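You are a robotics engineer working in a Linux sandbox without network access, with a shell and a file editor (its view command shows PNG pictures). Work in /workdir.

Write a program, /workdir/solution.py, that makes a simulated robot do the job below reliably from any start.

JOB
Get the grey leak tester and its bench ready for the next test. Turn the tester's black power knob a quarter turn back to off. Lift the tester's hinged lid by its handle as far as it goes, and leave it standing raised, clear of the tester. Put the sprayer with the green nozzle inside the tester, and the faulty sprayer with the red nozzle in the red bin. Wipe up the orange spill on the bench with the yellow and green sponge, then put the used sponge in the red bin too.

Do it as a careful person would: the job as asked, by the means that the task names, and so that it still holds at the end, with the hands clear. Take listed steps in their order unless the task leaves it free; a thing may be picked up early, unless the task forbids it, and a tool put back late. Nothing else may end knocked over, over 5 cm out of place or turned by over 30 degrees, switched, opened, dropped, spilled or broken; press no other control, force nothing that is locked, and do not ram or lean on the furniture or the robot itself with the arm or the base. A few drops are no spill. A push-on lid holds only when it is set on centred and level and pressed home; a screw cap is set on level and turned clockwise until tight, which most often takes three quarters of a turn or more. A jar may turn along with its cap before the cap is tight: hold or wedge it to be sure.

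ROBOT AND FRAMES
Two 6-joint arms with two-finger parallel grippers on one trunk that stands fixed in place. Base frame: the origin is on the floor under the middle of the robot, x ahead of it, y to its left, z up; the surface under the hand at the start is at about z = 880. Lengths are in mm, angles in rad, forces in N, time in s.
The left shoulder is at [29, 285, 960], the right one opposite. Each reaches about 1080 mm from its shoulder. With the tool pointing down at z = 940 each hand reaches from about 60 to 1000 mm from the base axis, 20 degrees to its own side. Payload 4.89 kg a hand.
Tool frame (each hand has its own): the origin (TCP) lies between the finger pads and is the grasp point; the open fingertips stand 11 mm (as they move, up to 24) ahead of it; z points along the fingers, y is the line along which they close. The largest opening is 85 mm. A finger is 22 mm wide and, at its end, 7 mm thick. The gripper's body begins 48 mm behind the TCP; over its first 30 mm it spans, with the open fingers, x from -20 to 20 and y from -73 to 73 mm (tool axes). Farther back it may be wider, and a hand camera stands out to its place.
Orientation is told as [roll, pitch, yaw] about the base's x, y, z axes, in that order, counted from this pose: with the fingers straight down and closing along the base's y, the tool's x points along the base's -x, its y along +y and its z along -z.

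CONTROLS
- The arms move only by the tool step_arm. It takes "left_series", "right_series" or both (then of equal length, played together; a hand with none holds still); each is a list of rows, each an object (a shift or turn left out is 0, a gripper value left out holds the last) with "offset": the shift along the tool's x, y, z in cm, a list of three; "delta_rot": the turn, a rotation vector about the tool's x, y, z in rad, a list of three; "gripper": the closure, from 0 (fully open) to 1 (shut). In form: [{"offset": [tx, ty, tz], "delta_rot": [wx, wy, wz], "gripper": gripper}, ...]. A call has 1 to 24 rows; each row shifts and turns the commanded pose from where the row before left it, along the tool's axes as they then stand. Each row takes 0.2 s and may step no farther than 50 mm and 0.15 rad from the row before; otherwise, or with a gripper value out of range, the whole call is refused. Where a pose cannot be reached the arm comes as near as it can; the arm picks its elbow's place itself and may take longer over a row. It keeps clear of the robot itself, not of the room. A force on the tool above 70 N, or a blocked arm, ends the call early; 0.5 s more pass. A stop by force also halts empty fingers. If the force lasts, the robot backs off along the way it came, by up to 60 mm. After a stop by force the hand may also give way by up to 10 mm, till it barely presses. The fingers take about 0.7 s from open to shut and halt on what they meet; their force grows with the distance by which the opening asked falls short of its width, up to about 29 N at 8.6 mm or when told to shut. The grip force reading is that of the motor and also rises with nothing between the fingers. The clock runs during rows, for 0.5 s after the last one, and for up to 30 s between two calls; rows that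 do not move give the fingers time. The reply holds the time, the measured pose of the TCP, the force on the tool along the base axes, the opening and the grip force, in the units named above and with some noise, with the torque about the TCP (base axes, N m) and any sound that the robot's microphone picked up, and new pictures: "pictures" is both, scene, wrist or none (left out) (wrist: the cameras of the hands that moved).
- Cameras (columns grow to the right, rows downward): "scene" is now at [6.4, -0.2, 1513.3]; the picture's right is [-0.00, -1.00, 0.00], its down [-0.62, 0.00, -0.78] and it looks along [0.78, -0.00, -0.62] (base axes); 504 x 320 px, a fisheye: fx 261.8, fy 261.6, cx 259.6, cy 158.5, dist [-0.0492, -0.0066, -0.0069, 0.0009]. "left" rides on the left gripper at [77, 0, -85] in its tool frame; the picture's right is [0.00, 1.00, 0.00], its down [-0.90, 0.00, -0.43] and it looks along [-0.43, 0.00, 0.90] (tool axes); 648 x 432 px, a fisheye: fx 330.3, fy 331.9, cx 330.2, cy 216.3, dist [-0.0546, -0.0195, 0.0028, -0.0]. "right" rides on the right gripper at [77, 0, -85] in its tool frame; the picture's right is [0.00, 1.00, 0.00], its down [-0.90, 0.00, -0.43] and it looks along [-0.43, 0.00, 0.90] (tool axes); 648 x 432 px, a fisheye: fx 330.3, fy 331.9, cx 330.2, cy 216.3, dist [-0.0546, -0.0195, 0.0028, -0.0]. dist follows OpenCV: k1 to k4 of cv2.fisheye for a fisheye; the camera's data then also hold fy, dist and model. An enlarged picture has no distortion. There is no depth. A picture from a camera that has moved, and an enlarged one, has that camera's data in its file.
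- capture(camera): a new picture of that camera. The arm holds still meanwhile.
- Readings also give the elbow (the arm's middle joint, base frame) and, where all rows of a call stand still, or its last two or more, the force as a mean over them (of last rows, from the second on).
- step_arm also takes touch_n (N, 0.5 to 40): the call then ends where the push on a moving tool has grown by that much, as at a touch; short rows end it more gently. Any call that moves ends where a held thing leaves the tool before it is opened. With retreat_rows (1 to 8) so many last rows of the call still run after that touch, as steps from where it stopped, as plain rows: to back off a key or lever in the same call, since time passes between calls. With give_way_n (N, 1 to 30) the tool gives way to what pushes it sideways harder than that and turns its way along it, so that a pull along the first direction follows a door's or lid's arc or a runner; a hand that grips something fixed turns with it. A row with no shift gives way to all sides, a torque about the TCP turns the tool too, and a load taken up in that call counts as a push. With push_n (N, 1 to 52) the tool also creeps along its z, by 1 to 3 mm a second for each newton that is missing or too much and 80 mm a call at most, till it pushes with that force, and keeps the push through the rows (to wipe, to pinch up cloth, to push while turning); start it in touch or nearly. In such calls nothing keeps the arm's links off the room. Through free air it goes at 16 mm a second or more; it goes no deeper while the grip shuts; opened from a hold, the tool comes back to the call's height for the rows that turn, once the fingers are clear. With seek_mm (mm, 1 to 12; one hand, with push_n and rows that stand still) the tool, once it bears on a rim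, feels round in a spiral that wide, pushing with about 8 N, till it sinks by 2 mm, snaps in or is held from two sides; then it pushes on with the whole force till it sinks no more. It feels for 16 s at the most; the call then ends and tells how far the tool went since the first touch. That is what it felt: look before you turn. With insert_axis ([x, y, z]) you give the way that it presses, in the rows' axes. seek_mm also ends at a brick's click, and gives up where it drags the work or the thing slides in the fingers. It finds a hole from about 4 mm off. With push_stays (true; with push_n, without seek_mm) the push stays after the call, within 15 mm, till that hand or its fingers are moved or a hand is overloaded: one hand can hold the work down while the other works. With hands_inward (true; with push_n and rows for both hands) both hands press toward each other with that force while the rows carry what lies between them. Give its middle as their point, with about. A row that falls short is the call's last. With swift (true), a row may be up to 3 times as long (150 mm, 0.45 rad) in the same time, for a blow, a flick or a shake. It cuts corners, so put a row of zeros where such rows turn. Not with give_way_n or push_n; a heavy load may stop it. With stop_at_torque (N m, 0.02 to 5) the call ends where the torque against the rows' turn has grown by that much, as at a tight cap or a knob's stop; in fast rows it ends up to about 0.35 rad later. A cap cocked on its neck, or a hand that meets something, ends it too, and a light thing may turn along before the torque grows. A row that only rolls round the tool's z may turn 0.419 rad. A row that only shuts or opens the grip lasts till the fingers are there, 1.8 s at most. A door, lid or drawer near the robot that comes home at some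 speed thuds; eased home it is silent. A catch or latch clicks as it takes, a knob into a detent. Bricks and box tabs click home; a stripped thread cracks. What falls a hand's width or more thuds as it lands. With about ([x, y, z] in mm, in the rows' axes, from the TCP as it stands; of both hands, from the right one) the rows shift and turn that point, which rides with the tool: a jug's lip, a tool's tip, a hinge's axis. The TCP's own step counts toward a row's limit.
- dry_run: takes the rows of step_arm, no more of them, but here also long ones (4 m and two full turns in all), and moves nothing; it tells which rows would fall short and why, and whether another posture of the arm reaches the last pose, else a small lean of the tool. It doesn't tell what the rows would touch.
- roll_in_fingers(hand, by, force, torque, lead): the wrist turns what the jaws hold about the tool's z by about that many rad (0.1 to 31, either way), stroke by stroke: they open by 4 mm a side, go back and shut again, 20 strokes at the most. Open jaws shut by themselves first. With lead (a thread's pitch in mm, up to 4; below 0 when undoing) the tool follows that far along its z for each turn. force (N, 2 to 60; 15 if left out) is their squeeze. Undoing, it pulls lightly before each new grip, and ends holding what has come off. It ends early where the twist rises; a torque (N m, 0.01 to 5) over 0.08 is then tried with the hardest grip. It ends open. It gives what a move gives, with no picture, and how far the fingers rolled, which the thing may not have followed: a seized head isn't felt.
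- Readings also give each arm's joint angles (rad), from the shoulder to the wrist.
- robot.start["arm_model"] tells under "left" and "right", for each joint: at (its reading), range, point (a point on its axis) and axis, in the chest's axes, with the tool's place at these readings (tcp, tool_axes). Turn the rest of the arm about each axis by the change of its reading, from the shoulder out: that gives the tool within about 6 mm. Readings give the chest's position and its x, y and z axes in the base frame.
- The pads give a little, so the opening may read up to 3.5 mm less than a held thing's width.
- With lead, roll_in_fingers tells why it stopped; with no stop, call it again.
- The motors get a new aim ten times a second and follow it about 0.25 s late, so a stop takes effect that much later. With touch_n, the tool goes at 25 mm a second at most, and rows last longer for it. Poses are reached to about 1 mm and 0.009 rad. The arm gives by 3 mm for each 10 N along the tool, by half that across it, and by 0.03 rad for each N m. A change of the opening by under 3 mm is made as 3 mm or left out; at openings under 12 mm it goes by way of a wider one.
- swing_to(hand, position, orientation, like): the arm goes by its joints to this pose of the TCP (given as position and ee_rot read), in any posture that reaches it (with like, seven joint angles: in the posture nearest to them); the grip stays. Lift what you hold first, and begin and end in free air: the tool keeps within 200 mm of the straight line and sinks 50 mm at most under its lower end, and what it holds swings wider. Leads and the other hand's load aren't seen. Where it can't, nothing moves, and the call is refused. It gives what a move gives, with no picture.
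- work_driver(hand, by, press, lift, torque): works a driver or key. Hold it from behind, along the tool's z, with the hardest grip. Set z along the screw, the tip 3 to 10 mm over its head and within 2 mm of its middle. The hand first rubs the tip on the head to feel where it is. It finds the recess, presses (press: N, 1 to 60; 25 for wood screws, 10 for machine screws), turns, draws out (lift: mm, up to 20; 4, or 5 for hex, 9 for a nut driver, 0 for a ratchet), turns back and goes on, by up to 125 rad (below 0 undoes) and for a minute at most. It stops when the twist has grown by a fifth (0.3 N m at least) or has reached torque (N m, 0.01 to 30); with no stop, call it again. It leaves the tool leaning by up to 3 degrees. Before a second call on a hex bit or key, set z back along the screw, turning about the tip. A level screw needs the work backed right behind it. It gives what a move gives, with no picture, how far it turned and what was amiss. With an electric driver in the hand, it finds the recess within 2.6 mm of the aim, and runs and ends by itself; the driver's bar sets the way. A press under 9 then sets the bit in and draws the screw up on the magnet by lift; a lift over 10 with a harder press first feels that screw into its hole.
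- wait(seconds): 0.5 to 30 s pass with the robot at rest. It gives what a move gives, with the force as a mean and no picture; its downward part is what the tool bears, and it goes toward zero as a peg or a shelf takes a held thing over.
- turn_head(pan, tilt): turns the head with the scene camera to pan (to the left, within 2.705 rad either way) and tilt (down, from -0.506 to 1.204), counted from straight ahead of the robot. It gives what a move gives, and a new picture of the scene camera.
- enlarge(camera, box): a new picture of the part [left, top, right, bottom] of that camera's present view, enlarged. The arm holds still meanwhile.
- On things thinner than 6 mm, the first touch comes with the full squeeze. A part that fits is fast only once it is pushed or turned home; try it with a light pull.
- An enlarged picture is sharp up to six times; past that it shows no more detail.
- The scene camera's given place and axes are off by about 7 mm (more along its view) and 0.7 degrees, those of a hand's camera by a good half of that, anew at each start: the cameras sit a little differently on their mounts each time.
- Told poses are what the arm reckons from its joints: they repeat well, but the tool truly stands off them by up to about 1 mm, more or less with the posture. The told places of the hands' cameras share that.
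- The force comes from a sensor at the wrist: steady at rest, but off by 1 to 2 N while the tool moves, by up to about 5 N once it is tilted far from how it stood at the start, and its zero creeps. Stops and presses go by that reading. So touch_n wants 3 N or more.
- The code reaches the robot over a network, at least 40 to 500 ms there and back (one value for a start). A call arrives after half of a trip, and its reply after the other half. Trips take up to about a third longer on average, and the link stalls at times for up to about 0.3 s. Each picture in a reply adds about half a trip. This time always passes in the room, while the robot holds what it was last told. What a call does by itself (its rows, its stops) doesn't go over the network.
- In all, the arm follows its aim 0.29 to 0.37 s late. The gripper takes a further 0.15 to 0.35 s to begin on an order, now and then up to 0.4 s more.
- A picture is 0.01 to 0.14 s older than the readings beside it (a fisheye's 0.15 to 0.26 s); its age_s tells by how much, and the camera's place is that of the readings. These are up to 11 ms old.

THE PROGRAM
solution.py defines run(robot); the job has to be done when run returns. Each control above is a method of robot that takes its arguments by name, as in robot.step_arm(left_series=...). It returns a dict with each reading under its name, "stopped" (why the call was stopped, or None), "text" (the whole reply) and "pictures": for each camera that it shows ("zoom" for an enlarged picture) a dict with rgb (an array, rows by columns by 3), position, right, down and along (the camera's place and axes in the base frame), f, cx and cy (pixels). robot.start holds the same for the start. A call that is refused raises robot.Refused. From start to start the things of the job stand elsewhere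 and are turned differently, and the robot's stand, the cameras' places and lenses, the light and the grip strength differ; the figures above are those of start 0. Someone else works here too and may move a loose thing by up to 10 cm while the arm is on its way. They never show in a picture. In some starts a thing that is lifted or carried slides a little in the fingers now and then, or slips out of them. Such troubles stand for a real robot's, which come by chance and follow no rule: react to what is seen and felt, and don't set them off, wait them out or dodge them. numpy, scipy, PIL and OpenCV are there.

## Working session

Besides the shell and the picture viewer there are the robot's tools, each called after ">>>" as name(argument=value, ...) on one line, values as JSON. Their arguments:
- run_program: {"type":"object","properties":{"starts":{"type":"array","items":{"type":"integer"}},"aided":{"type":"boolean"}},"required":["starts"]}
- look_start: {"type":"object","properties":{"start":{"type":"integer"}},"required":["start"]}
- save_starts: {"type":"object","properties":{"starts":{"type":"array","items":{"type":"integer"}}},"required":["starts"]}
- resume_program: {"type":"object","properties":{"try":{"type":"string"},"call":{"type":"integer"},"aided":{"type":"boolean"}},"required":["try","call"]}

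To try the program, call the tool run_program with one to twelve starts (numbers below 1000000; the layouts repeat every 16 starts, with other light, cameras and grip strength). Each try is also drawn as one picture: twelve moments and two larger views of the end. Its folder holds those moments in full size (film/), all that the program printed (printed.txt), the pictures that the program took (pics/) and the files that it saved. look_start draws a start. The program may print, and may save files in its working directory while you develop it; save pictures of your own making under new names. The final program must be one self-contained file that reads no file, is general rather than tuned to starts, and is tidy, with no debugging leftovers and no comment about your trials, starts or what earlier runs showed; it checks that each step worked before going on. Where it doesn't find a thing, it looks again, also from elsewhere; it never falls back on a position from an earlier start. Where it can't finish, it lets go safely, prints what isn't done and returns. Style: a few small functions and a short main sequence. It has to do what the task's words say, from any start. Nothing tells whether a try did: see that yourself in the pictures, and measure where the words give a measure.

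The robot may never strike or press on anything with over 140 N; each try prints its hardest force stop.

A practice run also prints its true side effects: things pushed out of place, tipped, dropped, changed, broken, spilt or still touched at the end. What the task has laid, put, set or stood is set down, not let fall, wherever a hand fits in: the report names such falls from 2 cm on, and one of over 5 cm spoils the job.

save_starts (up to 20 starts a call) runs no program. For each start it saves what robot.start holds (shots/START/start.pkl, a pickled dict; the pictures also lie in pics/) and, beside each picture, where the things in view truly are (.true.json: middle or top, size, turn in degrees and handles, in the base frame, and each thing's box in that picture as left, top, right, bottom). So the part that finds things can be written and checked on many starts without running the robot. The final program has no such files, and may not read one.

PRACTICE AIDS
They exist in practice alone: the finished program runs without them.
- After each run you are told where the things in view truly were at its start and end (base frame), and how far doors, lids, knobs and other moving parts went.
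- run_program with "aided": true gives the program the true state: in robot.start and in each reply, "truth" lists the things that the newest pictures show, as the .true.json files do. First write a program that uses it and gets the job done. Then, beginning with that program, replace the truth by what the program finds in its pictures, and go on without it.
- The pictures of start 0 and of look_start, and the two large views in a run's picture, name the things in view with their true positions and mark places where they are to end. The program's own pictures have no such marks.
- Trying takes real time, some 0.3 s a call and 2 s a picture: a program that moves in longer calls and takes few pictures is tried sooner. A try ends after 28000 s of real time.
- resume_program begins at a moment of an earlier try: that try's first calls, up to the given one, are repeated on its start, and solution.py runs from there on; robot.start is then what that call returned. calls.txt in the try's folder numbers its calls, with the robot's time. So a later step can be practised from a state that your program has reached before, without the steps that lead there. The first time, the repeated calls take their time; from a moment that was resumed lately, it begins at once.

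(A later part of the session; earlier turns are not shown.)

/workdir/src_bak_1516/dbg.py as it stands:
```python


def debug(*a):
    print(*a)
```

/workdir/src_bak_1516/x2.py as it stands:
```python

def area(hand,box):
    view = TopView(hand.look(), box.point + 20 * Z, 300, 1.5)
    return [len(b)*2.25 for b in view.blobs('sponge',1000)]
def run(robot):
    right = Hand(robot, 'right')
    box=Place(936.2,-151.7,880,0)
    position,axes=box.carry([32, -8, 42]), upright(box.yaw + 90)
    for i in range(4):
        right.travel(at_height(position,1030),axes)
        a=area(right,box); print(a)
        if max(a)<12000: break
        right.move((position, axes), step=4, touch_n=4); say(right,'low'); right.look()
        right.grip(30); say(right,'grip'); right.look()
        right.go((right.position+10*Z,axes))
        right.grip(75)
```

```bash
cd /workdir && cat src/a_core.py src/dbg.py
```

```text
"""Gets the leak tester and its bench ready for the next test.

Lengths are in mm, angles in degrees, forces in N, all in the robot's base frame.
"""
from collections import namedtuple
from contextlib import suppress

import cv2
import numpy as np
from scipy.optimize import least_squares
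from scipy.spatial.transform import Rotation

BENCH = 880.0
OVER_BENCH, OVER_TESTER, LOOKOUT = 1030.0, 1200.0, 1320.0
TRIES = 5
X, Y, Z = np.eye(3)
DOWN = np.diag([-1.0, 1.0, -1.0])


class Failed(Exception):
    """A step could not be done."""


class Slipped(Exception):
    """The held thing left the fingers."""


# ---------------------------------------------------------------- geometry

def turn(axis, degrees):
    return Rotation.from_rotvec(np.radians(degrees) * np.asarray(axis)).as_matrix()


def wrap(degrees, period=360):
    return (degrees + period / 2) % period - period / 2


def bearing(vector):
    return np.degrees(np.arctan2(vector[1], vector[0]))


def norm(vector):
    return float(np.linalg.norm(vector))


def at_height(point, z):
    return np.array([point[0], point[1], z], float)


def upright(yaw):
    """Tool axes with the fingers straight down."""
    return turn(Z, yaw) @ DOWN


def leaning(axes, direction, degrees):
    """Tool axes tilted so that the fingertips swing toward a compass direction."""
    return turn(turn(Z, direction) @ Y, -degrees) @ axes


def prism(outline, low, high):
    return np.array([[x, y, z] for x, y in outline for z in (low, high)], float)


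def rounded(length, width, radius, x=0.0, y=0.0):
    """Outline of a rectangle with round corners."""
    angles = np.radians(np.arange(7.5, 360, 15))
    circle = np.c_[np.cos(angles), np.sin(angles)]
    return np.sign(circle) * (np.array([length, width]) / 2 - radius) + radius * circle + [x, y]


def disc(radius, x=0.0, y=0.0):
    return rounded(2 * radius, 2 * radius, radius, x, y)


class Place(namedtuple('Place', 'x y z yaw side', defaults=[1])):
    """Where a thing lies. `side` is -1 for a thing that lies on its other side."""

    @property
    def point(self):
        return np.array(self[:3], float)

    def carry(self, points):
        """From the thing's own frame to the base frame."""
        return (np.asarray(points, float) * [1, self.side, 1]) @ turn(Z, self.yaw).T + self.point

    def offset(self, x, y, z=0, yaw=0, side=1):
        return Place(*self.carry([x, y, z]), self.yaw + yaw, side)

    def gap(self, points, length, width):
        """How far points lie outside a rectangle round this place, seen from above."""
        local = (np.asarray(points) - self.point) @ turn(Z, self.yaw)
        return np.max(np.abs(local[..., :2]) - [length / 2, width / 2], -1)

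    def same_as(self, other, period):
        return norm(self.point - other.point) < 6 and abs(wrap(self.yaw - other.yaw, period)) < 6


# ---------------------------------------------------------------- arms

class Hand:
    """One arm with its gripper and camera. Keeps track of the commanded pose."""

    def __init__(self, robot, side):
        self.robot, self.side, self.reply = robot, side, robot.start
        self.sign = 1 if side == 'left' else -1
        self.shoulder = np.add(robot.start['chest position'], robot.start['arm_model'][side]['point'][0])
        self.position, self.axes = self.measured()
        self.camera_shift = np.zeros(3)
        self.first_view = self.look(), self.position, self.axes
        self.chamber = None
        self.taken_from = None

    def read(self, name):
        return np.array(self.reply[f'{self.side}_{name}'], float)

    def measured(self):
        return self.read('position'), Rotation.from_euler('xyz', self.read('ee_rot')).as_matrix() @ DOWN

    def heading(self, point):
        """Direction of the arm's plane when the wrist is over this point."""
        arm = point[:2] - self.shoulder[:2]
        return bearing(arm) + self.sign * np.degrees(np.arcsin(min(1, 127 / norm(arm))))

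    def twist(self, position, axes):
        """How far the wrist's roll is from the middle of its range in this pose."""
        return abs(self._unwound(position, axes)[6] - self.heading(position))

    def reaches(self, position, axes):
        """Whether the elbow is still bent a little in this pose."""
        wrist = position - 242 * axes[:, 2]
        across = turn(Z, self.heading(wrist)) @ Y
        link = np.cross(across, axes[:, 2])
        arm = wrist + 100 * link / norm(link) - self.shoulder
        return norm(arm - across * (arm @ across)) < 806

    def within_reach(self, position, axes):
        """The pose, with the fingers leaning outward as far as the arm needs to get there."""
        leans = (leaning(axes, bearing(position - self.shoulder), lean) for lean in np.arange(0, 60, 0.5))
        return position, next((lean for lean in leans if self.reaches(position, lean)), axes)

    def _unwound(self, position, axes):
        """A pose as position, lean and a yaw that lies within the wrist's range."""
        lean = np.cross(-Z, axes[:, 2])
        lean *= np.degrees(np.arccos(np.clip(-axes[2, 2], -1, 1))) / max(norm(lean), 1e-9)
        heading = self.heading(position)
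        yaw = heading + wrap(bearing(-(turn(lean, -1) @ axes)[:, 0]) - heading)
        return np.r_[position, lean, yaw]

    def _divided(self, poses, step, swing):
        """The way from the commanded pose through the poses, in short steps."""
        corners = [self._unwound(*pose) for pose in [(self.position, self.axes), *poses]]
        for start, end in zip(corners, corners[1:]):
            way = end - start
            count = int(max(norm(way[:3]) / step, (norm(way[3:6]) + abs(way[6])) / swing) - 1e-3) + 1
            for pose in np.linspace(start, end, count + 1)[1:]:
                yield pose[:3], turn(pose[3:6], 1) @ upright(pose[6])

    def _play(self, rows, **options):
        self.reply = self.robot.step_arm(**{f'{self.side}_series': rows}, **options)
        if self.reply['stopped']:
            self.position, self.axes = self.measured()
            if 'left the tool' in self.reply['stopped']:
                debug('SLIPPED', self.side, self.position, self.reply['time'])
                raise Slipped('the held thing left the fingers')
        return self.reply['stopped']

    def move(self, *poses, step=40, swing=8, **options):
        """Goes through (position, axes) poses. Returns why it stopped short, or None."""
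        way = [self.within_reach(*pose) for pose in self._divided(poses, step, swing)]
        way = list(self._divided(way, step, swing))
        for first in range(0, len(way), 24):
            rows = []
            for position, axes in way[first:first + 24]:
                rows.append({'offset': (self.axes.T @ (position - self.position) / 10).tolist(),
                             'delta_rot': Rotation.from_matrix(self.axes.T @ axes).as_rotvec().tolist()})
                self.position, self.axes = position, axes
            if self._play(rows, **options):
                return self.reply['stopped']
            if norm(self.read('position') - self.position) > 14:
                debug('SHORT', self.side, self.position, self.read('position'), self.reply['text'][:300])
                self.position, self.axes = self.measured()
                return 'it fell short'
        return None

    def go(self, *poses, **options):
        """A move through free air, which has to arrive."""
        stopped = self.move(*poses, **options)
        if stopped:
            raise Failed(f'the {self.side} arm did not get through ({stopped})')

    def travel(self, position, axes, load=()):
        """Goes up, across and down to a pose, over the tester if the hand or its `load` would meet it."""
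        outline = np.vstack([prism(disc(75), -60, 0), [100, 0, -100], *load])
        height = OVER_BENCH
        for point, way in self._divided([(position, axes)], 20, 5):
            if self.chamber and self.chamber.gap(point + outline @ way.T, 240, 310).min() < 15:
                height = OVER_TESTER
        if norm((position - self.position)[:2]) < 25 and np.trace(self.axes.T @ axes) > 2.8:
            height = BENCH
        self.go((at_height(self.position, max(height, self.position[2])), self.axes),
                (at_height(position, max(height, position[2])), axes), (position, axes))

    def park(self):
        """Folds the arm up and back, out of the other arm's way."""
        self.travel(np.array([460, 360 * self.sign, 1580]), leaning(upright(0), 10 * self.sign, 80))

    def grip(self, opening):
        """Drives the fingers to an opening and returns the one they reach."""
        self._play([{'gripper': 1 - opening / 85}] * 4)
        return float(self.read('grip_width'))

    def holds(self, least):
        """Whether the fingers press on something at least this wide."""
        return self.read('grip_width') > least and self.read('finger_force') > 4

    def look(self, point=None, radius=0):
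        """A picture from rest: the whole view, or enlarged round a point."""
        self.reply = self.robot.wait(seconds=0.5)
        self.position, self.axes = self.measured()
        if point is None:
            picture = self.robot.capture(camera=self.side)['pictures'][self.side]
        else:
            picture = self.robot.enlarge(camera=self.side, box=self._box(point, radius))['pictures']['zoom']
        return dict(picture, position=picture['position'] + self.axes @ self.camera_shift)

    def _box(self, point, radius):
        """The part of the camera's present view that shows the surroundings of a point."""
        camera, position, axes = self.first_view
        point = position + axes @ self.axes.T @ (point - self.position)
        rows, columns = camera['rgb'].shape[:2]
        half = min(camera['f'] * np.arctan(radius / norm(point - camera['position'])), rows / 2 - 1)
        middle = np.clip(project(camera, point), half, [columns - 1 - half, rows - 1 - half])
        return [int(value) for value in np.r_[middle - half, middle + half]]

    def calibrate(self, tester):
        """Corrects the camera's told place by where it sees the open fingertips against the bright bench."""
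        backdrops = []
        for x, y in (-215, -290), (-170, -350), (-195, -410), (-150, -250), (-215, -200), (-130, -320):
            self.travel(tester.carry([x, y, OVER_BENCH - BENCH]), upright(0))
            backdrops.append(self.look()['rgb'].max(2))
            shift, misfit = self._shift_from(np.max(backdrops, 0))
            debug('calibrate', self.side, shift.round(2), round(misfit, 2))
            if len(backdrops) >= 3 and misfit < 2.5 and norm(shift) < 30:
                self.camera_shift = shift
                return
        raise Failed(f'the {self.side} camera does not show its fingertips')

    def _shift_from(self, brightness):
        """The shift of the camera that explains the fingertips' edges best, and the pixels that it leaves over."""
        camera, position, axes = self.first_view
        corners = np.array([[11, -46, 11], [11, 46, 11], [-11, -42.6, 11], [-11, 42.6, 11]])
        tips = project(camera, position + corners[:2] @ axes.T)
        seen = np.transpose([fingertip_edges(brightness, *tip) for tip in zip(tips, (1, -1))]).ravel()

        def misfit(shift):
            pixels = project(camera, position + (corners - shift) @ axes.T)
            return np.r_[np.r_[pixels[:2, 1], pixels[2:, 0]] - seen, 0.05 * shift]

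        fit = least_squares(misfit, np.zeros(3))
        return fit.x, np.abs(fit.fun).max()


# ---------------------------------------------------------------- vision

def project(picture, points):
    """Pixels at which a camera sees points."""
    offsets = np.asarray(points, float) - picture['position']
    x, y, z = (offsets @ picture[name] for name in ('right', 'down', 'along'))
    if picture.get('model') == 'fisheye':
        radius = np.hypot(x, y) + 1e-9
        angle = np.arctan2(radius, z)
        scale = angle * np.polyval([*picture['dist'][::-1], 1], angle ** 2) / radius
    else:
        scale = 1 / np.maximum(z, 1e-3)
    return np.stack([picture['cx'] + picture['f'] * x * scale,
                     picture['cy'] + picture.get('fy', picture['f']) * y * scale], -1)


def fingertip_edges(brightness, tip, inward):
    """Top row and innermost column of the dark fingertip near the pixel `tip`."""
    zoom, left, top = 4, int(tip[0]) - 45 + 5 * inward, int(tip[1]) - 35
    window = brightness[top:top + 105, left:left + 90].astype(np.float32)
    window = cv2.resize(cv2.GaussianBlur(window, (0, 0), 0.7), None, fx=zoom, fy=zoom, interpolation=cv2.INTER_CUBIC)
    dark = window < np.percentile(window, [15, 80]).mean() + 10
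    _, labels, stats, _ = cv2.connectedComponentsWithStats(dark.astype(np.uint8))
    rows, columns = np.nonzero(labels == 1 + np.argmax(stats[1:, cv2.CC_STAT_AREA]))
    columns = columns[rows < rows.min() + 50 * zoom]
    inner = columns.max() + 1 if inward > 0 else columns.min()
    return top + rows.min() / zoom - 0.5, left + inner / zoom - 0.5


def debug(*a):
    with open('log.txt', 'a') as log:
        print(*a, file=log)
    if a[0] in ('SLIPPED', 'SHORT'):
        print(*a)
```

```bash
cd /workdir && cat src/b_vision.py
```

```text
class TopView:
    """A picture laid flat onto a level plane and sorted by colour."""

    def __init__(self, picture, middle, half, cell):
        self.eye, self.cell = picture['position'], cell
        self.corner = np.asarray(middle, float) - [half, half, 0]
        steps = np.arange(int(2 * half / cell)) * cell
        self.points = self.corner + np.stack([*np.meshgrid(steps, steps), np.zeros((len(steps),) * 2)], -1)
        pixels = project(picture, self.points).astype(np.float32)
        rgb = cv2.GaussianBlur(picture['rgb'].astype(np.float32), (0, 0), 0.7) / bench_colour(picture['rgb'])
        rgb = cv2.remap(rgb, pixels[..., 0], pixels[..., 1], cv2.INTER_LINEAR)
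        hue, saturation, value = cv2.split(cv2.cvtColor(rgb, cv2.COLOR_RGB2HSV))

        def tint(low, high, least):
            return ((hue - low) % 360 < high - low) & (saturation > least) & (value > 0.13)

        self.masks = {'red': tint(-22, 14, 0.36), 'orange': tint(16, 41, 0.22), 'green': tint(90, 168, 0.28),
                      'yellow': tint(42, 75, 0.35), 'sponge': tint(42, 168, 0.28), 'blue': tint(205, 250, 0.42)}
        coloured = np.any(list(self.masks.values()), 0)
        self.masks['pale'] = tint(200, 285, 0.05) & ~coloured & (value > 0.55)
        self.masks['black'] = (value < 0.36) & (value > 0) & ~coloured
        self.open, self.least_shown = (value > 0) & ~self.masks['black'], 0.85

    def blobs(self, colour, least, most=np.inf):
        """The points of each patch of a colour whose area lies in a range, largest first."""
        mask = self.masks[colour].astype(np.uint8)
        mask = cv2.morphologyEx(mask, cv2.MORPH_CLOSE, np.ones((int(4 / self.cell) | 1,) * 2))
        _, labels, stats, _ = cv2.connectedComponentsWithStats(mask)
        areas = stats[1:, cv2.CC_STAT_AREA] * self.cell ** 2
        return [self.points[labels == 1 + index] for index in np.argsort(-areas) if least < areas[index] < most]

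    def flatten(self, points):
        """Where points appear on the plane."""
        rays = points - self.eye
        return self.eye + rays * ((self.corner[2] - self.eye[2]) / rays[:, 2:])

    def overlap(self, parts, place):
        """How well the outlines of convex coloured parts match the picture, from 0 to 1."""
        scores = []
        for colour, solids in parts.items():
            outlines = [(self.flatten(place.carry(solid)) - self.corner)[:, :2] / self.cell for solid in solids]
            outlines = [cv2.convexHull(np.int32(16 * outline)) for outline in outlines]
            zones = np.zeros(self.open.shape, np.uint8)
            cv2.polylines(zones, outlines, True, 2, int(14 / self.cell), shift=4)
            for outline in outlines:
                cv2.fillConvexPoly(zones, outline, 1, shift=4)
            _, inside, around = np.bincount(zones[self.masks[colour]], minlength=3)
            whole = np.count_nonzero(zones == 1)
            seen = np.count_nonzero((zones == 1) & (self.open | self.masks[colour]))
            scores.append(2 * inside / (max(seen, self.least_shown * whole) + inside + around + 1))
        return float(np.mean(scores))


def hull(points):
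    """The convex outline of points on a level plane."""
    return cv2.convexHull(np.float32(points[:, :2]))


def bench_colour(rgb):
    """The colour of the light grey bench top, which fills much of every picture."""
    pixels = rgb[::4, ::4].reshape(-1, 3).astype(np.float32)
    pixels = pixels[pixels.min(1) > 0.7 * pixels.max(1)]
    level = pixels.sum(1)
    low, high = np.percentile(level, [55, 90])
    return np.median(pixels[(level >= low) & (level <= high)], 0)


# A thing is known by its convex parts, listed by colour. The first colour is searched for in patches
# with an area in `patch`. `period` is the turn after which the thing looks the same, and `hallmark`
# a colour that has to show somewhere on it.
Thing = namedtuple('Thing', 'name parts patch radius period sides least_match hallmark', defaults=[None])


def sprayer(colour):
    """A sprayer on its side, from the middle of its collar: x to the top of the head, y to the nozzle."""
    nozzle = prism([(53, 33), (50, 22), (35, 23), (33, 27), (34, 33), (38, 37.5), (46, 36)], 8.5, 17)
    trigger = [prism([(30, 21.5), (25, 16), (11, 23), (16, 27)], 5, 16),
               prism([(11, 23), (16, 27), (-2, 37), (2, 43)], 5, 16)]
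    head = prism([(54, 17), (53, -30), (50, -35), (44, -38), (30, -37), (14, -30), (13, -14), (18, 7), (35, 20)], 3, 24)
    collar = np.array([turn(Z, -12) @ [x, y, z] + 2 * X for y, z in disc(16, 0, 12.5) for x in (-8, 8)])
    neck = prism([(13, -13), (19, 6), (10, 8), (6, -12)], 8, 20)
    return Thing(f'sprayer with the {colour} nozzle', {colour: [nozzle, *trigger], 'pale': [head, collar, neck]},
                 (120, 2200), 75, 360, (1, -1), 0.74)


# The tester's frame has its origin on the bench under the blue button, with x toward the hinge.
KNOB_PARTS = [prism(disc(19), 51, 56), prism(rounded(47, 12, 1), 56, 77)]
KNOB_AT, CHAMBER_AT, HINGE_AT = np.array([[0, 75, 0], [160, -40, 52], [277, -40, 234]])
HANDLE, LID_STOP = np.array([-210, 0, 35]), 100
TESTER = Thing('tester', {'blue': [prism(disc(14), 51, 61)], 'green': [prism(disc(7.5, -4, -100), 51, 57)],
                          'black': [part + KNOB_AT for part in KNOB_PARTS]}, (300, 1800), 140, 360, (1,), 0.55)
KNOB = Thing('power knob', {'black': KNOB_PARTS}, (700, 4000), 50, 180, (1,), 0.7)
GREEN_SPRAYER, RED_SPRAYER = sprayer('green'), sprayer('red')
BIN = Thing('red bin', {'red': [np.vstack([prism(rounded(240, 150, 22), 77, 80), prism(rounded(228, 134, 18), 1, 3)])]},
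            (12000, 120000), 190, 180, (1,), 0.8)
SPONGE = Thing('sponge', {'sponge': [prism(rounded(90, 60, 7), 1, 30)]}, (3000, 14000), 90, 180, (1,), 0.92, 'yellow')


def refine(view, thing, place):
    """Pattern search for the best match near a place."""
    match = view.overlap(thing.parts, place)
    pivot = np.vstack([solid.mean(0) for solids in thing.parts.values() for solid in solids]).mean(0) * [1, 1, 0]
    step = 8 * view.cell
    while step > 0.3 * view.cell:
        trials = []
        for way in (step, -step):
            turned = place._replace(yaw=place.yaw + way * 120 / thing.radius)
            x, y, _ = turned.point + place.carry(pivot) - turned.carry(pivot)
            trials += [place._replace(x=place.x + way), place._replace(y=place.y + way), turned._replace(x=x, y=y)]
        best = max((view.overlap(thing.parts, trial), trial) for trial in trials)
        if best[0] > match:
            match, place = best
        else:
            step /= 2
    return match, place


def matches(picture, thing, middle, half):
    """Likely places of a thing that rests at the height of `middle`, within `half` of it, best first."""
    colour, solids = next(iter(thing.parts.items()))
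    key = np.vstack([solid.mean(0) for solid in solids]).mean(0)
    found = []
    for blob in TopView(picture, middle + key * Z, half, max(1, half / 330)).blobs(colour, *thing.patch)[:8]:
        x, y, _ = blob.mean(0)
        view = TopView(picture, blob.mean(0), 1.2 * thing.radius, thing.radius / 110)
        if thing.hallmark and not any(norm(mark.mean(0) - blob.mean(0)) < 65 for mark in view.blobs(thing.hallmark, 60)):
            continue
        trials = [Place(0, 0, 0, yaw, side) for yaw in range(-90, thing.period - 90, 10) for side in thing.sides]
        trials = [Place(*([x, y, middle[2]] - trial.carry(key * [1, 1, 0])), *trial[3:]) for trial in trials]
        match, place = refine(view, thing, max(trials, key=lambda trial: view.overlap(thing.parts, trial)))
        found.append((match, place._replace(yaw=wrap(place.yaw, thing.period))))
    found.sort(reverse=True)
    debug('match', thing.name, half, [round(m, 2) for m, _ in found], found and np.round(found[0][1], 1).tolist())
    return found


def examine(hand, thing, point):
    """The place of a thing near a point, from an enlarged picture, or None."""
    half = 1.5 * thing.radius
    found = matches(hand.look(point, half), thing, point, half)
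    return found[0][1] if found and found[0][0] > thing.least_match else None


def lookouts(hand):
    """Brings the hand to one place after another from which it sees the bench, the nearest first."""
    spots = [np.array([x, y * hand.sign, LOOKOUT]) for x, y in ((340, 200), (440, -60), (480, 420), (540, 120))]
    for spot in spots:
        hand.travel(spot, upright(0))
        yield hand.look()


def find(hand, thing):
    """Searches the bench for a thing."""
    for picture in lookouts(hand):
        guesses = [guess for _, guess in matches(picture, thing, np.array([650, -50, BENCH]), 650)]
        for guess in [guess for guess in guesses if norm(guess.point - hand.shoulder) < 1100][:5]:
            place = examine(hand, thing, guess.point)
            if place:
                return place
    raise Failed(f'the {thing.name} was not found')
```

```bash
cd /workdir && cat src/c_steps.py
```

```text
# ---------------------------------------------------------------- the tester

def find_tester(hand):
    """Finds the tester, then measures it from close by."""
    tester = find(hand, TESTER)
    hand.chamber = tester.offset(*CHAMBER_AT)
    hand.calibrate(tester)
    for _ in range(TRIES):
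        over_panel(hand, tester)
        seen = examine(hand, TESTER, tester.point)
        if seen:
            return seen
        tester = find(hand, TESTER)
    raise Failed('the tester could not be measured')


def over_panel(hand, tester):
    hand.travel(tester.carry([-22, 0, 180]), upright(tester.yaw))


def knob_is_off(hand, tester):
    """Whether the knob's blade lies along the panel."""
    over_panel(hand, tester)
    hand.grip(85)
    knob = examine(hand, KNOB, tester.carry(KNOB_AT))
    return knob is not None and abs(wrap(knob.yaw - tester.yaw - 90, 180)) < 12


def switch_off(hand, tester):
    """Turns the knob back to its stop, with the hand leaning away from the chamber's wall."""
    axes = leaning(upright(tester.yaw), tester.yaw, 25)
    grasp = tester.carry(KNOB_AT + 74 * Z) - 16 * axes[:, 2]
    clear = grasp - 70 * axes[:, 2]
    for _ in range(TRIES):
        hand.travel(clear, axes)
        hand.grip(34)
        if not hand.move((grasp, axes), step=8, touch_n=8) and 8 < hand.grip(0) < 16:
            hand.move((grasp, axes @ turn(Z, -86)), swing=4)
            hand.move((grasp, axes @ turn(Z, -96)), swing=1.7, stop_at_torque=0.3)
            debug('knob', hand.reply['text'][-200:].split('\n')[-2:], hand.read('wrist_force'))
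        hand.grip(26)
        hand.go((clear, hand.axes), step=20)
        if knob_is_off(hand, tester):
            return
    raise Failed('the knob did not turn to off')


def lid_pose(tester, angle, point, pitch, ahead):
    """The pose that brings a point `ahead` of the TCP to a point of the lid, with the fingers `pitch` below level."""
    axes = leaning(upright(tester.yaw + 90), tester.yaw, 90 - pitch)
    return tester.carry(HINGE_AT + turn(Y, angle) @ point) - ahead * axes[:, 2], axes


def lift_by_handle(hand, tester):
    """Swings the lid up by its handle as far as the arm reaches. Returns the lid's angle."""
    def on_handle(angle, gap=0):
        return lid_pose(tester, angle, HANDLE, max(45, angle - 10), 15 + gap)

    hand.travel(*on_handle(0, 70))
    hand.grip(34)
    angle = 0
    if not hand.move(on_handle(0), step=8, touch_n=8) and 8 < hand.grip(0) < 16:
        arc = [angle for angle in range(2, LID_STOP, 2) if all(hand.reaches(*on_handle(angle, gap)) for gap in (0, 65))]
        hand.go(*map(on_handle, arc), step=10)
        debug('lid', arc[-1], hand.read('wrist_force'), hand.read('grip_width'))
        angle = arc[-1] if hand.holds(8) else 0
    hand.grip(24)
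    hand.go((hand.position - 65 * hand.axes[:, 2], hand.axes), step=15)
    return angle


def ease_to_stop(hand, tester, angle):
    """Eases the raised lid on to its stop with a fingertip behind the handle. Returns whether it got there."""
    def on_face(angle):
        return lid_pose(tester, angle, [-205, 0, -10], 10, 24)

    position, axes = on_face(angle - 8)
    back = turn(Z, tester.yaw) @ -X
    hand.go((hand.position + 60 * back, hand.axes))
    hand.grip(0)
    hand.go((position + 70 * back + 30 * Z, axes), (position, axes))
    hand.move(*map(on_face, range(angle - 6, LID_STOP - 3, 2)), step=8, touch_n=14)
    debug('push', hand.read('wrist_force'), hand.reply['stopped'])
    stopped = hand.move(on_face(LID_STOP + 6), step=3, touch_n=8)
    miss = norm(hand.position - on_face(LID_STOP)[0])
    debug('stop', miss, hand.read('wrist_force'), hand.reply['stopped'])
    hand.go((hand.position + 170 * back, axes))
    hand.grip(85)
    return bool(stopped) and miss < 12


def raise_lid(hand, tester):
    for _ in range(TRIES):
        angle = lift_by_handle(hand, tester)
        if angle and ease_to_stop(hand, tester, angle):
            return
    raise Failed('the lid did not come up to its stop')


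# ---------------------------------------------------------------- taking and putting

# The pose in which the fingers take a thing and the one in which they come down round it, their opening
# before and while they grip, and how far the thing is squashed by the time its landing is felt.
Grasp = namedtuple('Grasp', 'position axes entry opening squeeze give')
NUDGES = [(0, 0), (0, 0), (-3, 0), (0, -2), (0, 2), (3, 0), (-3, -2), (-3, 2), (-6, 0), (0, 0)]
SPRAYER_OUTLINE = np.array([[54, -41, 0], [54, 38, 0], [-82, 144, 0], [-50, 60, 0]])


def fingertips_at(hand, point, axes, opening):
    """A pose within reach with the lower fingertip at the height of a point between them."""
    _, axes = hand.within_reach(point + 75 * Z, axes)
    ahead = 24 - 13 * (opening / 85) ** 2.5
    return point - ahead * axes[:, 2] + Z * (np.abs(axes[2, :2]) @ [11, opening / 2 + 7]), axes


def collar_grasp(hand, place):
    """Takes a sprayer across its collar, clear of the trigger, with the camera over its head if the wrist allows."""
    point, yaw = place.carry([-8.5, 1.8, 2]), place.yaw - 12 * place.side
    axes = upright(yaw + 180) if hand.twist(point, upright(yaw + 180)) < 140 else upright(yaw)
    pose = fingertips_at(hand, point, axes, 30)
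    return Grasp(*pose, pose, 36, 0, 0)


def sponge_grasp(hand, place, box):
    """Takes the sponge deep across its width. Close to the bin the hand leans in, then slides the sponge clear."""
    point = place.carry([0, 0, 3])
    axes = min(upright(place.yaw), upright(place.yaw + 180), key=lambda axes: hand.twist(point, axes))
    lacking = 5 - box.gap(point + prism(rounded(28, 138, 1), 0, 0) @ axes.T, 240, 150).min()
    if lacking <= 0:
        pose = fingertips_at(hand, point, axes, 38)
        return Grasp(*pose, pose, 74, 38, 4)
    away = axes[:, 1] * np.sign(axes[:, 1] @ (point - box.point))
    entry = fingertips_at(hand, point, leaning(axes, bearing(-away), min(1.1 * lacking, 18)), 74)
    return Grasp(*fingertips_at(hand, point + 1.5 * lacking * away, axes, 38), entry, 74, 38, 4)


def take(hand, thing, grasp_of):
    """Finds a thing, follows it if it is moved, and lifts it. Returns where it lay and the grasp."""
    hand.grip(85)
    place = find(hand, thing)
    for nudge in NUDGES:
        grasp = grasp_of(place)
        hand.travel(grasp.position + 55 * Z, grasp.axes)
        expected, place = place, examine(hand, thing, place.point)
        if place and place.same_as(expected, thing.period):
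            grasp = grasp_of(place.offset(*nudge))
            if close_on(hand, grasp):
                return place, grasp
        place = place or find(hand, thing)
    raise Failed(f'the {thing.name} could not be taken')


def close_on(hand, grasp):
    """Comes down, grips and rises again. Returns whether the thing came along."""
    position, axes = grasp.entry
    hand.go((position + 50 * Z, axes))
    hand.grip(grasp.opening)
    hand.move(grasp.entry, grasp[:2], step=4, swing=2, touch_n=6)
    debug('down', (hand.position - grasp.position).round(1), hand.reply['stopped'])
    if norm(hand.position - grasp.position) < 5:
        hand.grip(grasp.squeeze)
        debug('grip', hand.read('grip_width'), hand.read('finger_force'), hand.reply['time'])
        if not hand.holds(26):
            hand.grip(grasp.opening)
    hand.taken_from = grasp
    hand.go((hand.position + 50 * Z, hand.axes), step=15)
    if not hand.holds(26):
        hand.grip(85)
    return hand.holds(26)


def set_down(hand, position, axes, slack):
    """Lowers the held thing by feel and lets go. If it lands over `slack` too high, lifts it again and returns False."""
    above = hand.position, axes
    for _ in range(2):
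        if hand.position[2] > position[2] + 4:
            hand.move((position - 12 * Z, axes), step=4, touch_n=4)
            debug('lower', (hand.position - position).round(1), hand.read('wrist_force'), hand.read('ft_torque'), hand.read('grip_width'))
    rests = hand.position[2] < position[2] + slack
    if rests:
        hand.go((hand.position + hand.taken_from.give * Z, axes), step=4)
        hand.grip(hand.taken_from.opening + 1)
    hand.go(above, step=15)
    return rests


def put_back(hand, load=()):
    """Sets the held thing down where it was taken."""
    position, axes = hand.taken_from[:2]
    hand.travel(position + 60 * Z, axes, load)
    set_down(hand, position, axes, 60)


def shows_in(hand, colour, holder, length, width):
    """Whether the hand's camera sees a patch of this colour in the bin or chamber below."""
    view = TopView(hand.look(), holder.point + 20 * Z, 200, 1.5)
    gaps = [holder.gap(blob.mean(0), length, width) for blob in view.blobs(colour, 120, 20000)]
    debug('shows', colour, np.round(gaps), [len(blob) * 2.25 for blob in view.blobs(colour, 120, 20000)])
    return min(gaps, default=1) < 0


def moved_with(grasp, place, target):
    """The hand's pose once the thing that it took at `place` lies at `target`."""
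    rotation = turn(Z, target.yaw - place.yaw)
    return target.point + rotation @ (grasp.position - place.point), rotation @ grasp.axes


def load_of(grasp, place):
    """A held sprayer's outline in the tool's frame."""
    return (place.carry(SPRAYER_OUTLINE) - grasp.position) @ grasp.axes


def sprayer_into_tester(hand):
    """Lays the green sprayer along the chamber."""
    chamber = hand.chamber
    for _ in range(TRIES):
        try:
            place, grasp = take(hand, GREEN_SPRAYER, lambda place: collar_grasp(hand, place))
            targets = [chamber.offset(8 * way, -48 * way * place.side, 0, 90 - 90 * way - 33 * place.side) for way in (1, -1)]
            position, axes = min((moved_with(grasp, place, target) for target in targets), key=lambda pose: hand.twist(*pose))
            hand.travel(position + 90 * Z, axes, load_of(grasp, place))
            if not set_down(hand, position, axes, 18):
                put_back(hand, load_of(grasp, place))
                continue
        except Slipped:
            hand.travel(chamber.carry([30, 0, 130]), upright(chamber.yaw + 60))
        if shows_in(hand, 'green', chamber, 200, 280):
            return
    raise Failed('the green sprayer did not get into the tester')


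def bin_below(hand, box):
    """Measures the bin from above, past what the hand holds; searches for it if it is no longer near `box`."""
    view = TopView(hand.look(), box.point + 60 * Z, 230, 1.7)
    view.open, view.least_shown = view.open & ~view.masks['pale'] & ~view.masks['sponge'], 0.6
    match, seen = refine(view, BIN, box)
    debug('bin below', round(match, 2), np.round(seen, 1))
    return seen if match > 0.86 else find(hand, BIN)


def facing_away(hand, box):
    """The bin's place with its x toward the end that is farther from the arm."""
    heading = hand.heading(box.point)
    return box._replace(yaw=heading + wrap(box.yaw - heading, 180))


def hover_over_bin(hand, box, pose_in, load=()):
    """Brings the hand above its pose in the bin, following the bin if it is moved. Returns the bin's place."""
    for _ in range(TRIES):
        position, axes = pose_in(facing_away(hand, box))
        hand.travel(at_height(position, OVER_BENCH), axes, load)
        expected, box = box, bin_below(hand, box)
        if box.same_as(expected, 180):
            break
    return facing_away(hand, box)


def sprayer_into_bin(hand, box):
    """Lays the red sprayer corner to corner in the bin, head first. Returns the bin's place."""
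    def pose_in(box):
        position, axes = moved_with(grasp, place, box.offset(-54, -4 * place.side, 3, -102 * place.side))
        return position + 8 * Z, leaning(axes, box.yaw, 10)

    for _ in range(TRIES):
        try:
            place, grasp = take(hand, RED_SPRAYER, lambda place: collar_grasp(hand, place))
            load = load_of(grasp, place)
            hand.travel(at_height(box.point - 320 * X, OVER_BENCH), grasp.axes, load)
            box = hover_over_bin(hand, box, pose_in, load)
            if not set_down(hand, *pose_in(box), 18):
                put_back(hand, load)
                continue
        except Slipped:
            pass
        box = look_into_bin(hand, box)
        if shows_in(hand, 'pale', box, 226, 131):
            return box
    raise Failed('the red sprayer did not get into the bin')


def look_into_bin(hand, box):
    hand.travel(at_height(box.carry([-30, 0, 0]), 1080), upright(90))
    hand.grip(85)
    return facing_away(hand, bin_below(hand, box))


# ---------------------------------------------------------------- the spill

def find_spill(hand):
    """The points of a large orange patch that lies flat on the bench, and so keeps its outline from two viewpoints."""
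    for picture in lookouts(hand):
        outlines = map(hull, TopView(picture, [650, -50, BENCH], 650, 2).blobs('orange', 300))
        for outline in sorted(outlines, key=cv2.contourArea, reverse=True)[:2]:
            area = cv2.contourArea(outline)
            spill = spill_within(hand, outline) if 3000 < area < 40000 else []
            if len(spill):
                shared, _ = cv2.intersectConvexConvex(outline, hull(spill))
                debug('flat', area, cv2.contourArea(hull(spill)), shared)
                if shared > 0.7 * max(area, cv2.contourArea(hull(spill))):
                    return spill
    raise Failed('the spill was not found')


def spill_within(hand, outline):
    """The orange points in and next to an outline on the bench, seen from above."""
    middle = at_height(outline.mean((0, 1)), BENCH)
    hand.travel(at_height(middle + 35 * X, 1200), upright(0))
    blobs = TopView(hand.look(middle, 150), middle, 140, 1).blobs('orange', 10)
    debug('spill', [(len(blob), blob.mean(0).round()) for blob in blobs])
    blobs = [blob for blob in blobs if cv2.pointPolygonTest(outline, blob.mean(0)[:2].tolist(), True) > -20]
    return np.vstack([np.empty((0, 3)), *blobs])


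def wipe_over(hand, spill):
    """Presses the sponge on the bench beside the spill and draws it to and fro across it, lane by lane."""
    (near, right, _), (far, left, _) = spill.min(0), spill.max(0)
    reach = max(0, (far - near) / 2 - 25)
    lanes = (near + far) / 2 + np.linspace(-reach, reach, 2 + int(reach / 25))
    ends, axes = (left + 45, right - 45), upright(0)
    start = np.array([lanes.mean(), ends[0], BENCH + 20])
    hand.travel(start + 30 * Z, axes)
    hand.move((start, axes), step=2, touch_n=6)
    debug('press', hand.position, hand.read('wrist_force'))
    strokes = [np.array([x, y, hand.position[2]]) for x in [lanes.mean(), *lanes] for y in (*ends, ends[0])]
    hand.go(*[(point, axes) for point in strokes], step=12)
    debug('wiped', hand.position, hand.read('wrist_force'))


def wipe_spill(hand, box):
    spill = find_spill(hand)
    outline = hull(spill)
    for _ in range(2 * TRIES):
        try:
            if not hand.holds(26):
                take(hand, SPONGE, lambda place: sponge_grasp(hand, place, box))
            wipe_over(hand, spill)
            spill = spill_within(hand, outline)
        except Slipped:
            continue
        if not len(spill):
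            return
    raise Failed('some of the spill is left')


def sponge_clings(hand):
    """Whether the sponge has come up with the open fingers, and so looks too large for one that lies in the bin."""
    blobs = TopView(hand.look(), at_height(hand.position, BENCH + 33), 150, 1.5).blobs('sponge', 2000)
    debug('clings', [round(cv2.contourArea(hull(blob))) for blob in blobs])
    return any(cv2.contourArea(hull(blob)) > 8000 for blob in blobs)


def sponge_into_bin(hand, box):
    """Sets the sponge down in the far half of the bin, beside the sprayer's tube."""
    def pose_in(box):
        return box.carry([32, -8, 32]), upright(box.yaw + 90)

    for tries_left in reversed(range(TRIES)):
        try:
            if not hand.holds(26):
                take(hand, SPONGE, lambda place: sponge_grasp(hand, place, box))
            box = hover_over_bin(hand, box, pose_in)
            position, axes = pose_in(box)
            if hand.move((position + 52 * Z, axes), step=5, touch_n=4) or not set_down(hand, position, axes, 40):
                put_back(hand)
                continue
            if tries_left and sponge_clings(hand):
                hand.move((position + 4 * Z, axes), step=4, touch_n=4)
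                hand.grip(hand.taken_from.squeeze)
                continue
        except Slipped:
            pass
        box = look_into_bin(hand, box)
        if shows_in(hand, 'sponge', box, 226, 131):
            return
    raise Failed('the sponge did not get into the bin')


# ---------------------------------------------------------------- the job

STEPS = ('switching the tester off', 'raising the lid', 'putting the green sprayer in the tester',
         'putting the red sprayer in the bin', 'wiping up the spill', 'putting the sponge in the bin')


def do_steps(left, right):
    """Works through the job and yields after each of the STEPS."""
    right.park()
    tester = find_tester(left)
    left.chamber = right.chamber = tester.offset(*CHAMBER_AT)
    yield switch_off(left, tester)
    yield raise_lid(left, tester)
    yield sprayer_into_tester(left)
    left.park()
    right.calibrate(tester)
    box = sprayer_into_bin(right, find(right, BIN))
    yield
    yield wipe_spill(right, box)
    yield sponge_into_bin(right, box)


def withdraw(hand):
    """Sets down what the hand carries, lets go of anything else and parks it."""
    with suppress(Failed, Slipped, hand.robot.Refused):
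        if hand.taken_from and hand.holds(26):
            put_back(hand)
        elif hand.holds(8):
            hand.grip(26)
            hand.move((hand.position - 65 * hand.axes[:, 2], hand.axes), step=15)
    with suppress(Failed, Slipped, hand.robot.Refused):
        hand.park()


def run(robot):
    hands = Hand(robot, 'left'), Hand(robot, 'right')
    undone = list(STEPS)
    try:
        for _ in do_steps(*hands):
            undone.pop(0)
    except (Failed, Slipped, robot.Refused) as trouble:
        print(f'Stopped: {trouble}. Not done: {", ".join(undone)}.')
    for hand in hands:
        withdraw(hand)
```

```bash
cd /workdir && cat summ.py && cat runs/035_start800012/log.txt | cut -c1-220
```

```text
import sys,glob,re
for d in sorted(glob.glob(f'runs/{sys.argv[1]}_*')):
    try: L=open(d+'/log.txt').read().split('\n')
    except OSError: print(d,'no log'); continue
    def get(p): return [l[len(p):] for l in L if l.startswith(p)]
    print(d[5:], 'finds',len([l for l in L if l.startswith('match') and ' 650 ' in l]),'downs',[x[:22].strip() for x in get('down ') if 'None' not in x] or len(get('down ')),
      'grips',[' '.join(x.split()[:2]) for x in get('grip ')],'lower z',[x.split(']')[0].split()[-1] for x in get('lower ')],'press',[x.split(']')[0].split()[-1] for x in get('press ')],'clings',get('clings '),'spill',get('spill ')[1:], 'knobs',len(get('knob ')),'lid',[x[:2] for x in get('lid ')])
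    seq={}
    for l in L:
        m=re.match(r'match (.*?) ([\d.]+) \[([\d.]+).*?\] \[(.*)\]',l)
        if m and m[2]!='650' and float(m[3])>0.8: seq.setdefault(m[1][-12:],[]).append([float(v) for v in m[4].split(',')][:2])
        m=re.match(r'bin below (\S+) \[(.*)\]',l)
        if m: seq.setdefault('red bin',[]).append([float(v) for v in m[2].split()][:2])
    for k,v in seq.items():
        if max(max(abs(a[0]-v[0][0]),abs(a[1]-v[0][1])) for a in v)>16: print('    JUMP',k,v)
    n=int(d.split('start')[1])%16
    T=[(598,335,706,-399),(648,385,465,-360),(498,385,504,-344),(698,335,720,-178),(648,335,611,-496),(598,385,654,-51),(598,335,505,-357),(648,335,592,-443),(698,335,532,-420),(698,335,675,-314),(598,335,555,-348),(698,385,676,-265),(648,285,765,-441),(598,385,686,-322),(598,285,642,-489),(648,335,675,-207)][n]
    exp={'green nozzle':(T[0]-141.5,T[1]-331.5),'e red nozzle':(T[0]-193,T[1]-65),'red bin':(T[0]+237,T[1]-486),'sponge':T[2:]}
    for k,e in exp.items():
        if k in seq and max(abs(seq[k][-1][0]-e[0]),abs(seq[k][-1][1]-e[1]))>7: print('    MOVED',k,e,seq[k][-1])
match tester 650 [0.73] [643.6, 214.4, 880.0, -0.5, 1.0]
match tester 210.0 [0.91] [642.5, 214.8, 880.0, 0.0, 1.0]
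calibrate left [-0.56 -3.81 -0.22] 0.19
calibrate left [-0.56 -3.81 -0.22] 0.19
calibrate left [-0.51 -3.76 -0.39] 0.19
match tester 210.0 [0.86] [646.7, 210.8, 880.0, 0.0, 1.0]
knob ['head pan, tilt: [-0.103, 0.557]', 'stopped in row 5 (left hand): the torque grew by the amount asked; the commanded pose is now the measured one'] [-0.2  0.   0.9]
match power knob 75.0 [0.89] [646.1, 283.3, 880.0, 88.5, 1.0]
lid 64 [-9.3 -2.7 -1.7] 12.0
push [-7.6 -0.4 -0.2] None
stop 2.03515997963864 [-6.7 -0.2  1.3] stopped in row 8 (left hand): the force on the tool changed by as much as was asked; the commanded pose now lies on the row's line, as far along as the tool got
match sprayer with the green nozzle 650 [0.91, 0.44, 0.24] [503.3, -44.4, 880.0, -4.5, 1.0]
match sprayer with the green nozzle 112.5 [0.93] [504.5, -43.1, 880.0, -4.5, 1.0]
match sprayer with the green nozzle 112.5 [0.93] [505.7, -46.0, 880.0, -2.7, 1.0]
down [0. 0. 0.] None
grip 30.4 34.9 122.1
lower [-0.  -0.1  0.8] [-0.3  0.   1.4] [ 0.01 -0.05  0.02] 30.4
shows green [-66.] [693.0]
calibrate right [-1.48  0.77  3.23] 0.16
calibrate right [-1.44  0.77  3.26] 0.28
calibrate right [-1.48  0.77  3.23] 0.16
match red bin 650 [0.99] [881.6, -203.1, 880.0, -0.5, 1.0]
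match red bin 285.0 [0.99] [882.1, -201.5, 880.0, -0.5, 1.0]
match sprayer with the red nozzle 650 [0.78, 0.7] [453.8, 216.2, 880.0, 0.0, 1.0]
match sprayer with the red nozzle 112.5 [0.88] [454.9, 219.1, 880.0, 0.0, 1.0]
match sprayer with the red nozzle 112.5 [0.94, 0.67] [456.1, 219.5, 880.0, 0.2, 1.0]
down [0. 0. 0.] None
grip 30.4 35.0 181.9
bin below 0.95 [ 8.846e+02 -2.032e+02  8.800e+02 -5.000e-01  1.000e+00]
lower [ 0.7 -0.8 -4. ] [1.1 0.3 0.8] [-0.03  0.22 -0.01] 30.4
bin below 0.98 [ 883.8 -203.2  880.    -0.     1. ]
shows pale [-31.] [2607.75]
spill [(5911, array([ 530., -273.,  880.]))]
flat 5666.0 6318.0 5646.10546875
match sponge 650 [0.87, 0.87, 0.81, 0.78] [814.7, -690.2, 880.0, -60.0, 1.0]
match sponge 135.0 [] []
match sponge 135.0 [0.87] [778.4, -426.7, 880.0, -26.7, 1.0]
match sponge 135.0 [0.72] [350.9, 497.5, 880.0, 80.0, 1.0]
match sponge 650 [0.94] [757.6, -435.1, 880.0, 35.5, 1.0]
match sponge 135.0 [0.97] [759.9, -438.4, 880.0, 27.8, 1.0]
match sponge 135.0 [0.98] [763.8, -443.4, 880.0, 28.9, 1.0]
match sponge 135.0 [0.98] [763.6, -442.8, 880.0, 27.3, 1.0]
down [0. 0. 0.] None
grip 40.3 9.5 252.7
press [ 530.5 -178.   909.2] [-0.4 -0.2  3.7]
wiped [ 547.71429443 -177.33334351  909.2       ] [-0.2 -1.6  2.7]
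spill []
bin below 0.96 [ 885.5 -203.2  880.    -0.     1. ]
lower [0.1 0.2 2.6] [0.3 0.3 1.4] [0.   0.07 0.  ] 40.3
clings [6285]
bin below 0.97 [ 884.6 -203.2  880.    -0.     1. ]
shows sponge [-62.] [6882.75]
```

View /workdir/runs/035_start800012/film.png

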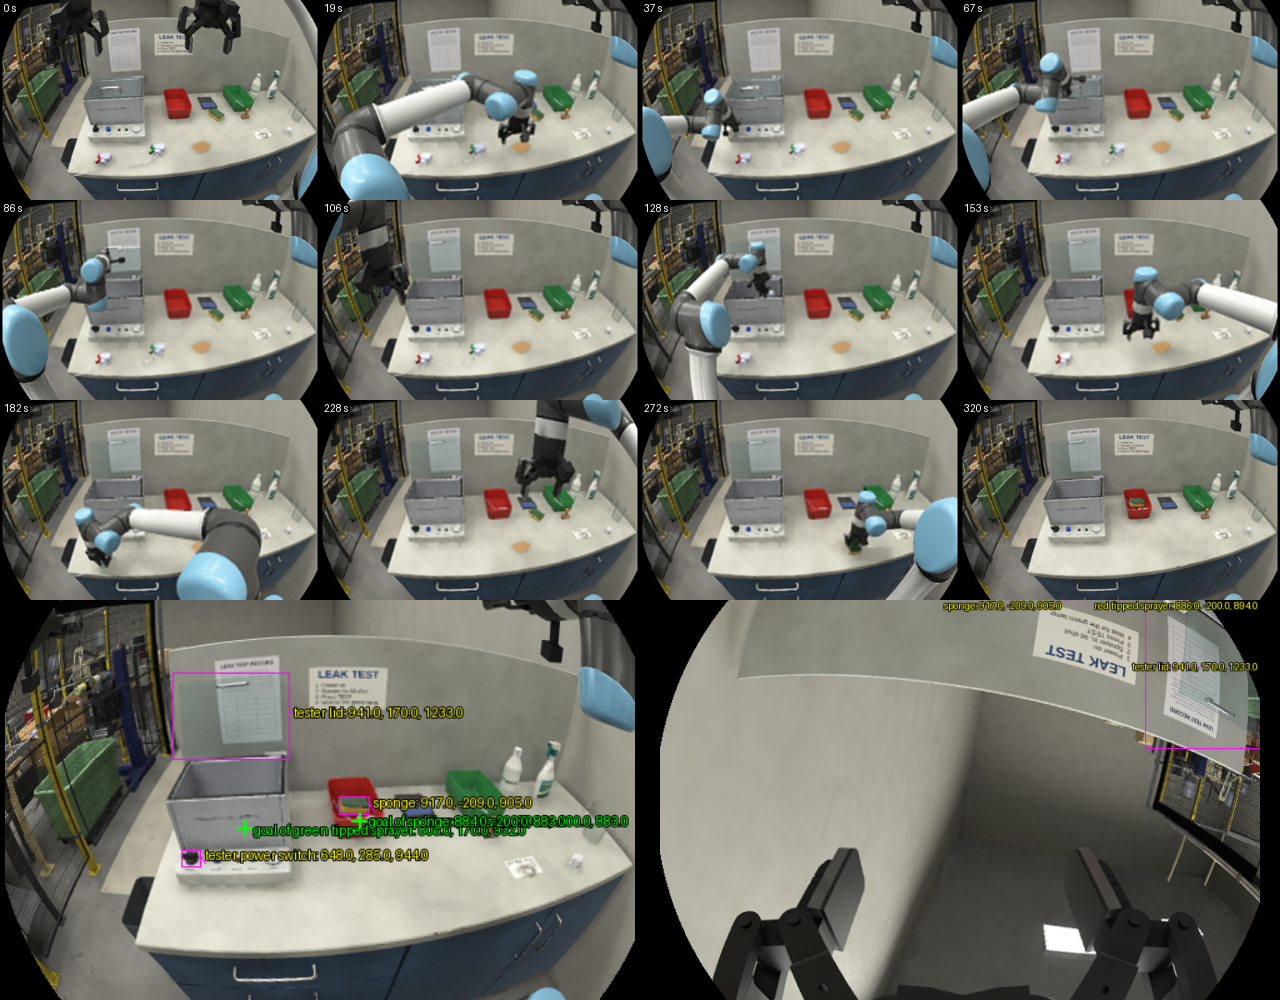

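```bash
cd /workdir && grep -l SLIPPED runs/*/log.txt; cat src/say.py src/x2.py src/nodbg.py; grep -h "left the tool" -r runs/*/calls.txt | cut -c1-300 | head -5; ls runs | wc -l; head -c 900 runs/035_start800012/calls.txt
```

```text
def say(hand, text=''):
    r = hand.reply
    print(text, 't', r['time'], r[hand.side + '_position'], 'F', r[hand.side + '_wrist_force'], 'T', r[hand.side + '_ft_torque'], 'w', r[hand.side + '_grip_width'], r[hand.side + '_finger_force'], (r['stopped'] or '')[:70])


def run(robot):
    right = Hand(robot, 'right')
    right.camera_shift=np.array([1.83,1.94,0.99])
    right.chamber=Place(758,270,932,0)
    box=Place(832.3,-102.8,880,0)
    wipe_spill(right, box)
    sponge_into_bin(right, box)
    withdraw(right)


def debug(*a):
    pass
75
1 1.1 s wait
2 1.1 s capture
3 2.2 s wait
4 2.3 s capture
5 5.6 s step_arm
6 7.5 s step_arm
7 8.6 s wait
8 8.6 s capture
9 10.0 s wait
10 10.1 s enlarge
11 13.5 s step_arm
12 14.6 s wait
13 14.6 s capture
14 16.2 s step_arm
15 17.2 s wait
16 17.3 s capture
17 18.9 s step_arm
18 19.9 s wait
19 20.0 s capture
20 24.9 s step_arm
21 26.0 s wait
22 26.0 s enlarge
23 29.5 s step_arm
24 31.8 s step_arm
25 35.3 s step_arm
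26 37.4 s step_arm
27 42.4 s step_arm
28 43.9 s step_arm
29 45.8 s step_arm
30 47.3 s step_arm
31 52.8 s step_arm
32 55.0 s step_arm
33 56.1 s wait
34 56.1 s enlarge
35 61.4 s step_arm
36 63.6 s step_arm
37 67.1 s step_arm
38 69.2 s step_arm
39 74.7 s step_arm
40 77.0 s step_arm
41 79.3 s step_arm
42 81.0 s step_arm
43 82.0 s step_arm
44 83.9 s step_arm
45 86.2 s step_arm
46 92.7 s step_arm
47 94.8 s step_arm
48 96.6 s step_arm
49 98.9 s step_arm
50 100.4 s step_arm
51 105.9 s 
```

```bash
cd /workdir && ls runs; grep -il "slip\|left the tool" runs/*/printed.txt runs/*/*.txt | sort -u; ls runs/035_start800012
```

```text
002_start0
003_start0
004_start0
005_start0
006_start0
007_start0
008_start0
009_start0
010_start0
011_start0
012_start0
013_start0
014_start18
014_start19
014_start21
014_start27
015_start18
016_start18
017_start18
018_start21
019_start33
019_start34
019_start35
019_start37
019_start43
019_start44
020_start35
021_start35
022_start35
023_start35
024_start35
025_start35
026_start35
027_start35
028_start51
028_start52
028_start53
028_start54
028_start55
028_start56
028_start57
028_start58
028_start59
028_start61
028_start62
028_start63
029_start61
030_start53
031_start54
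032_start54
033_start53
034_start10014
034_start1008
034_start11023
034_start12005
034_start2017
034_start3010
034_start4005
034_start5012
034_start6022
034_start7031
034_start8044
034_start9005
035_start100001
035_start123456
035_start200002
035_start300007
035_start400008
035_start500009
035_start600010
035_start654321
035_start700011
035_start777777
035_start800012
035_start900003
runs/007_start0/printed.txt
runs/008_start0/printed.txt
runs/028_start53/printed.txt
calls.txt
film
film.png
log.txt
pics
printed.txt
solution.py
```

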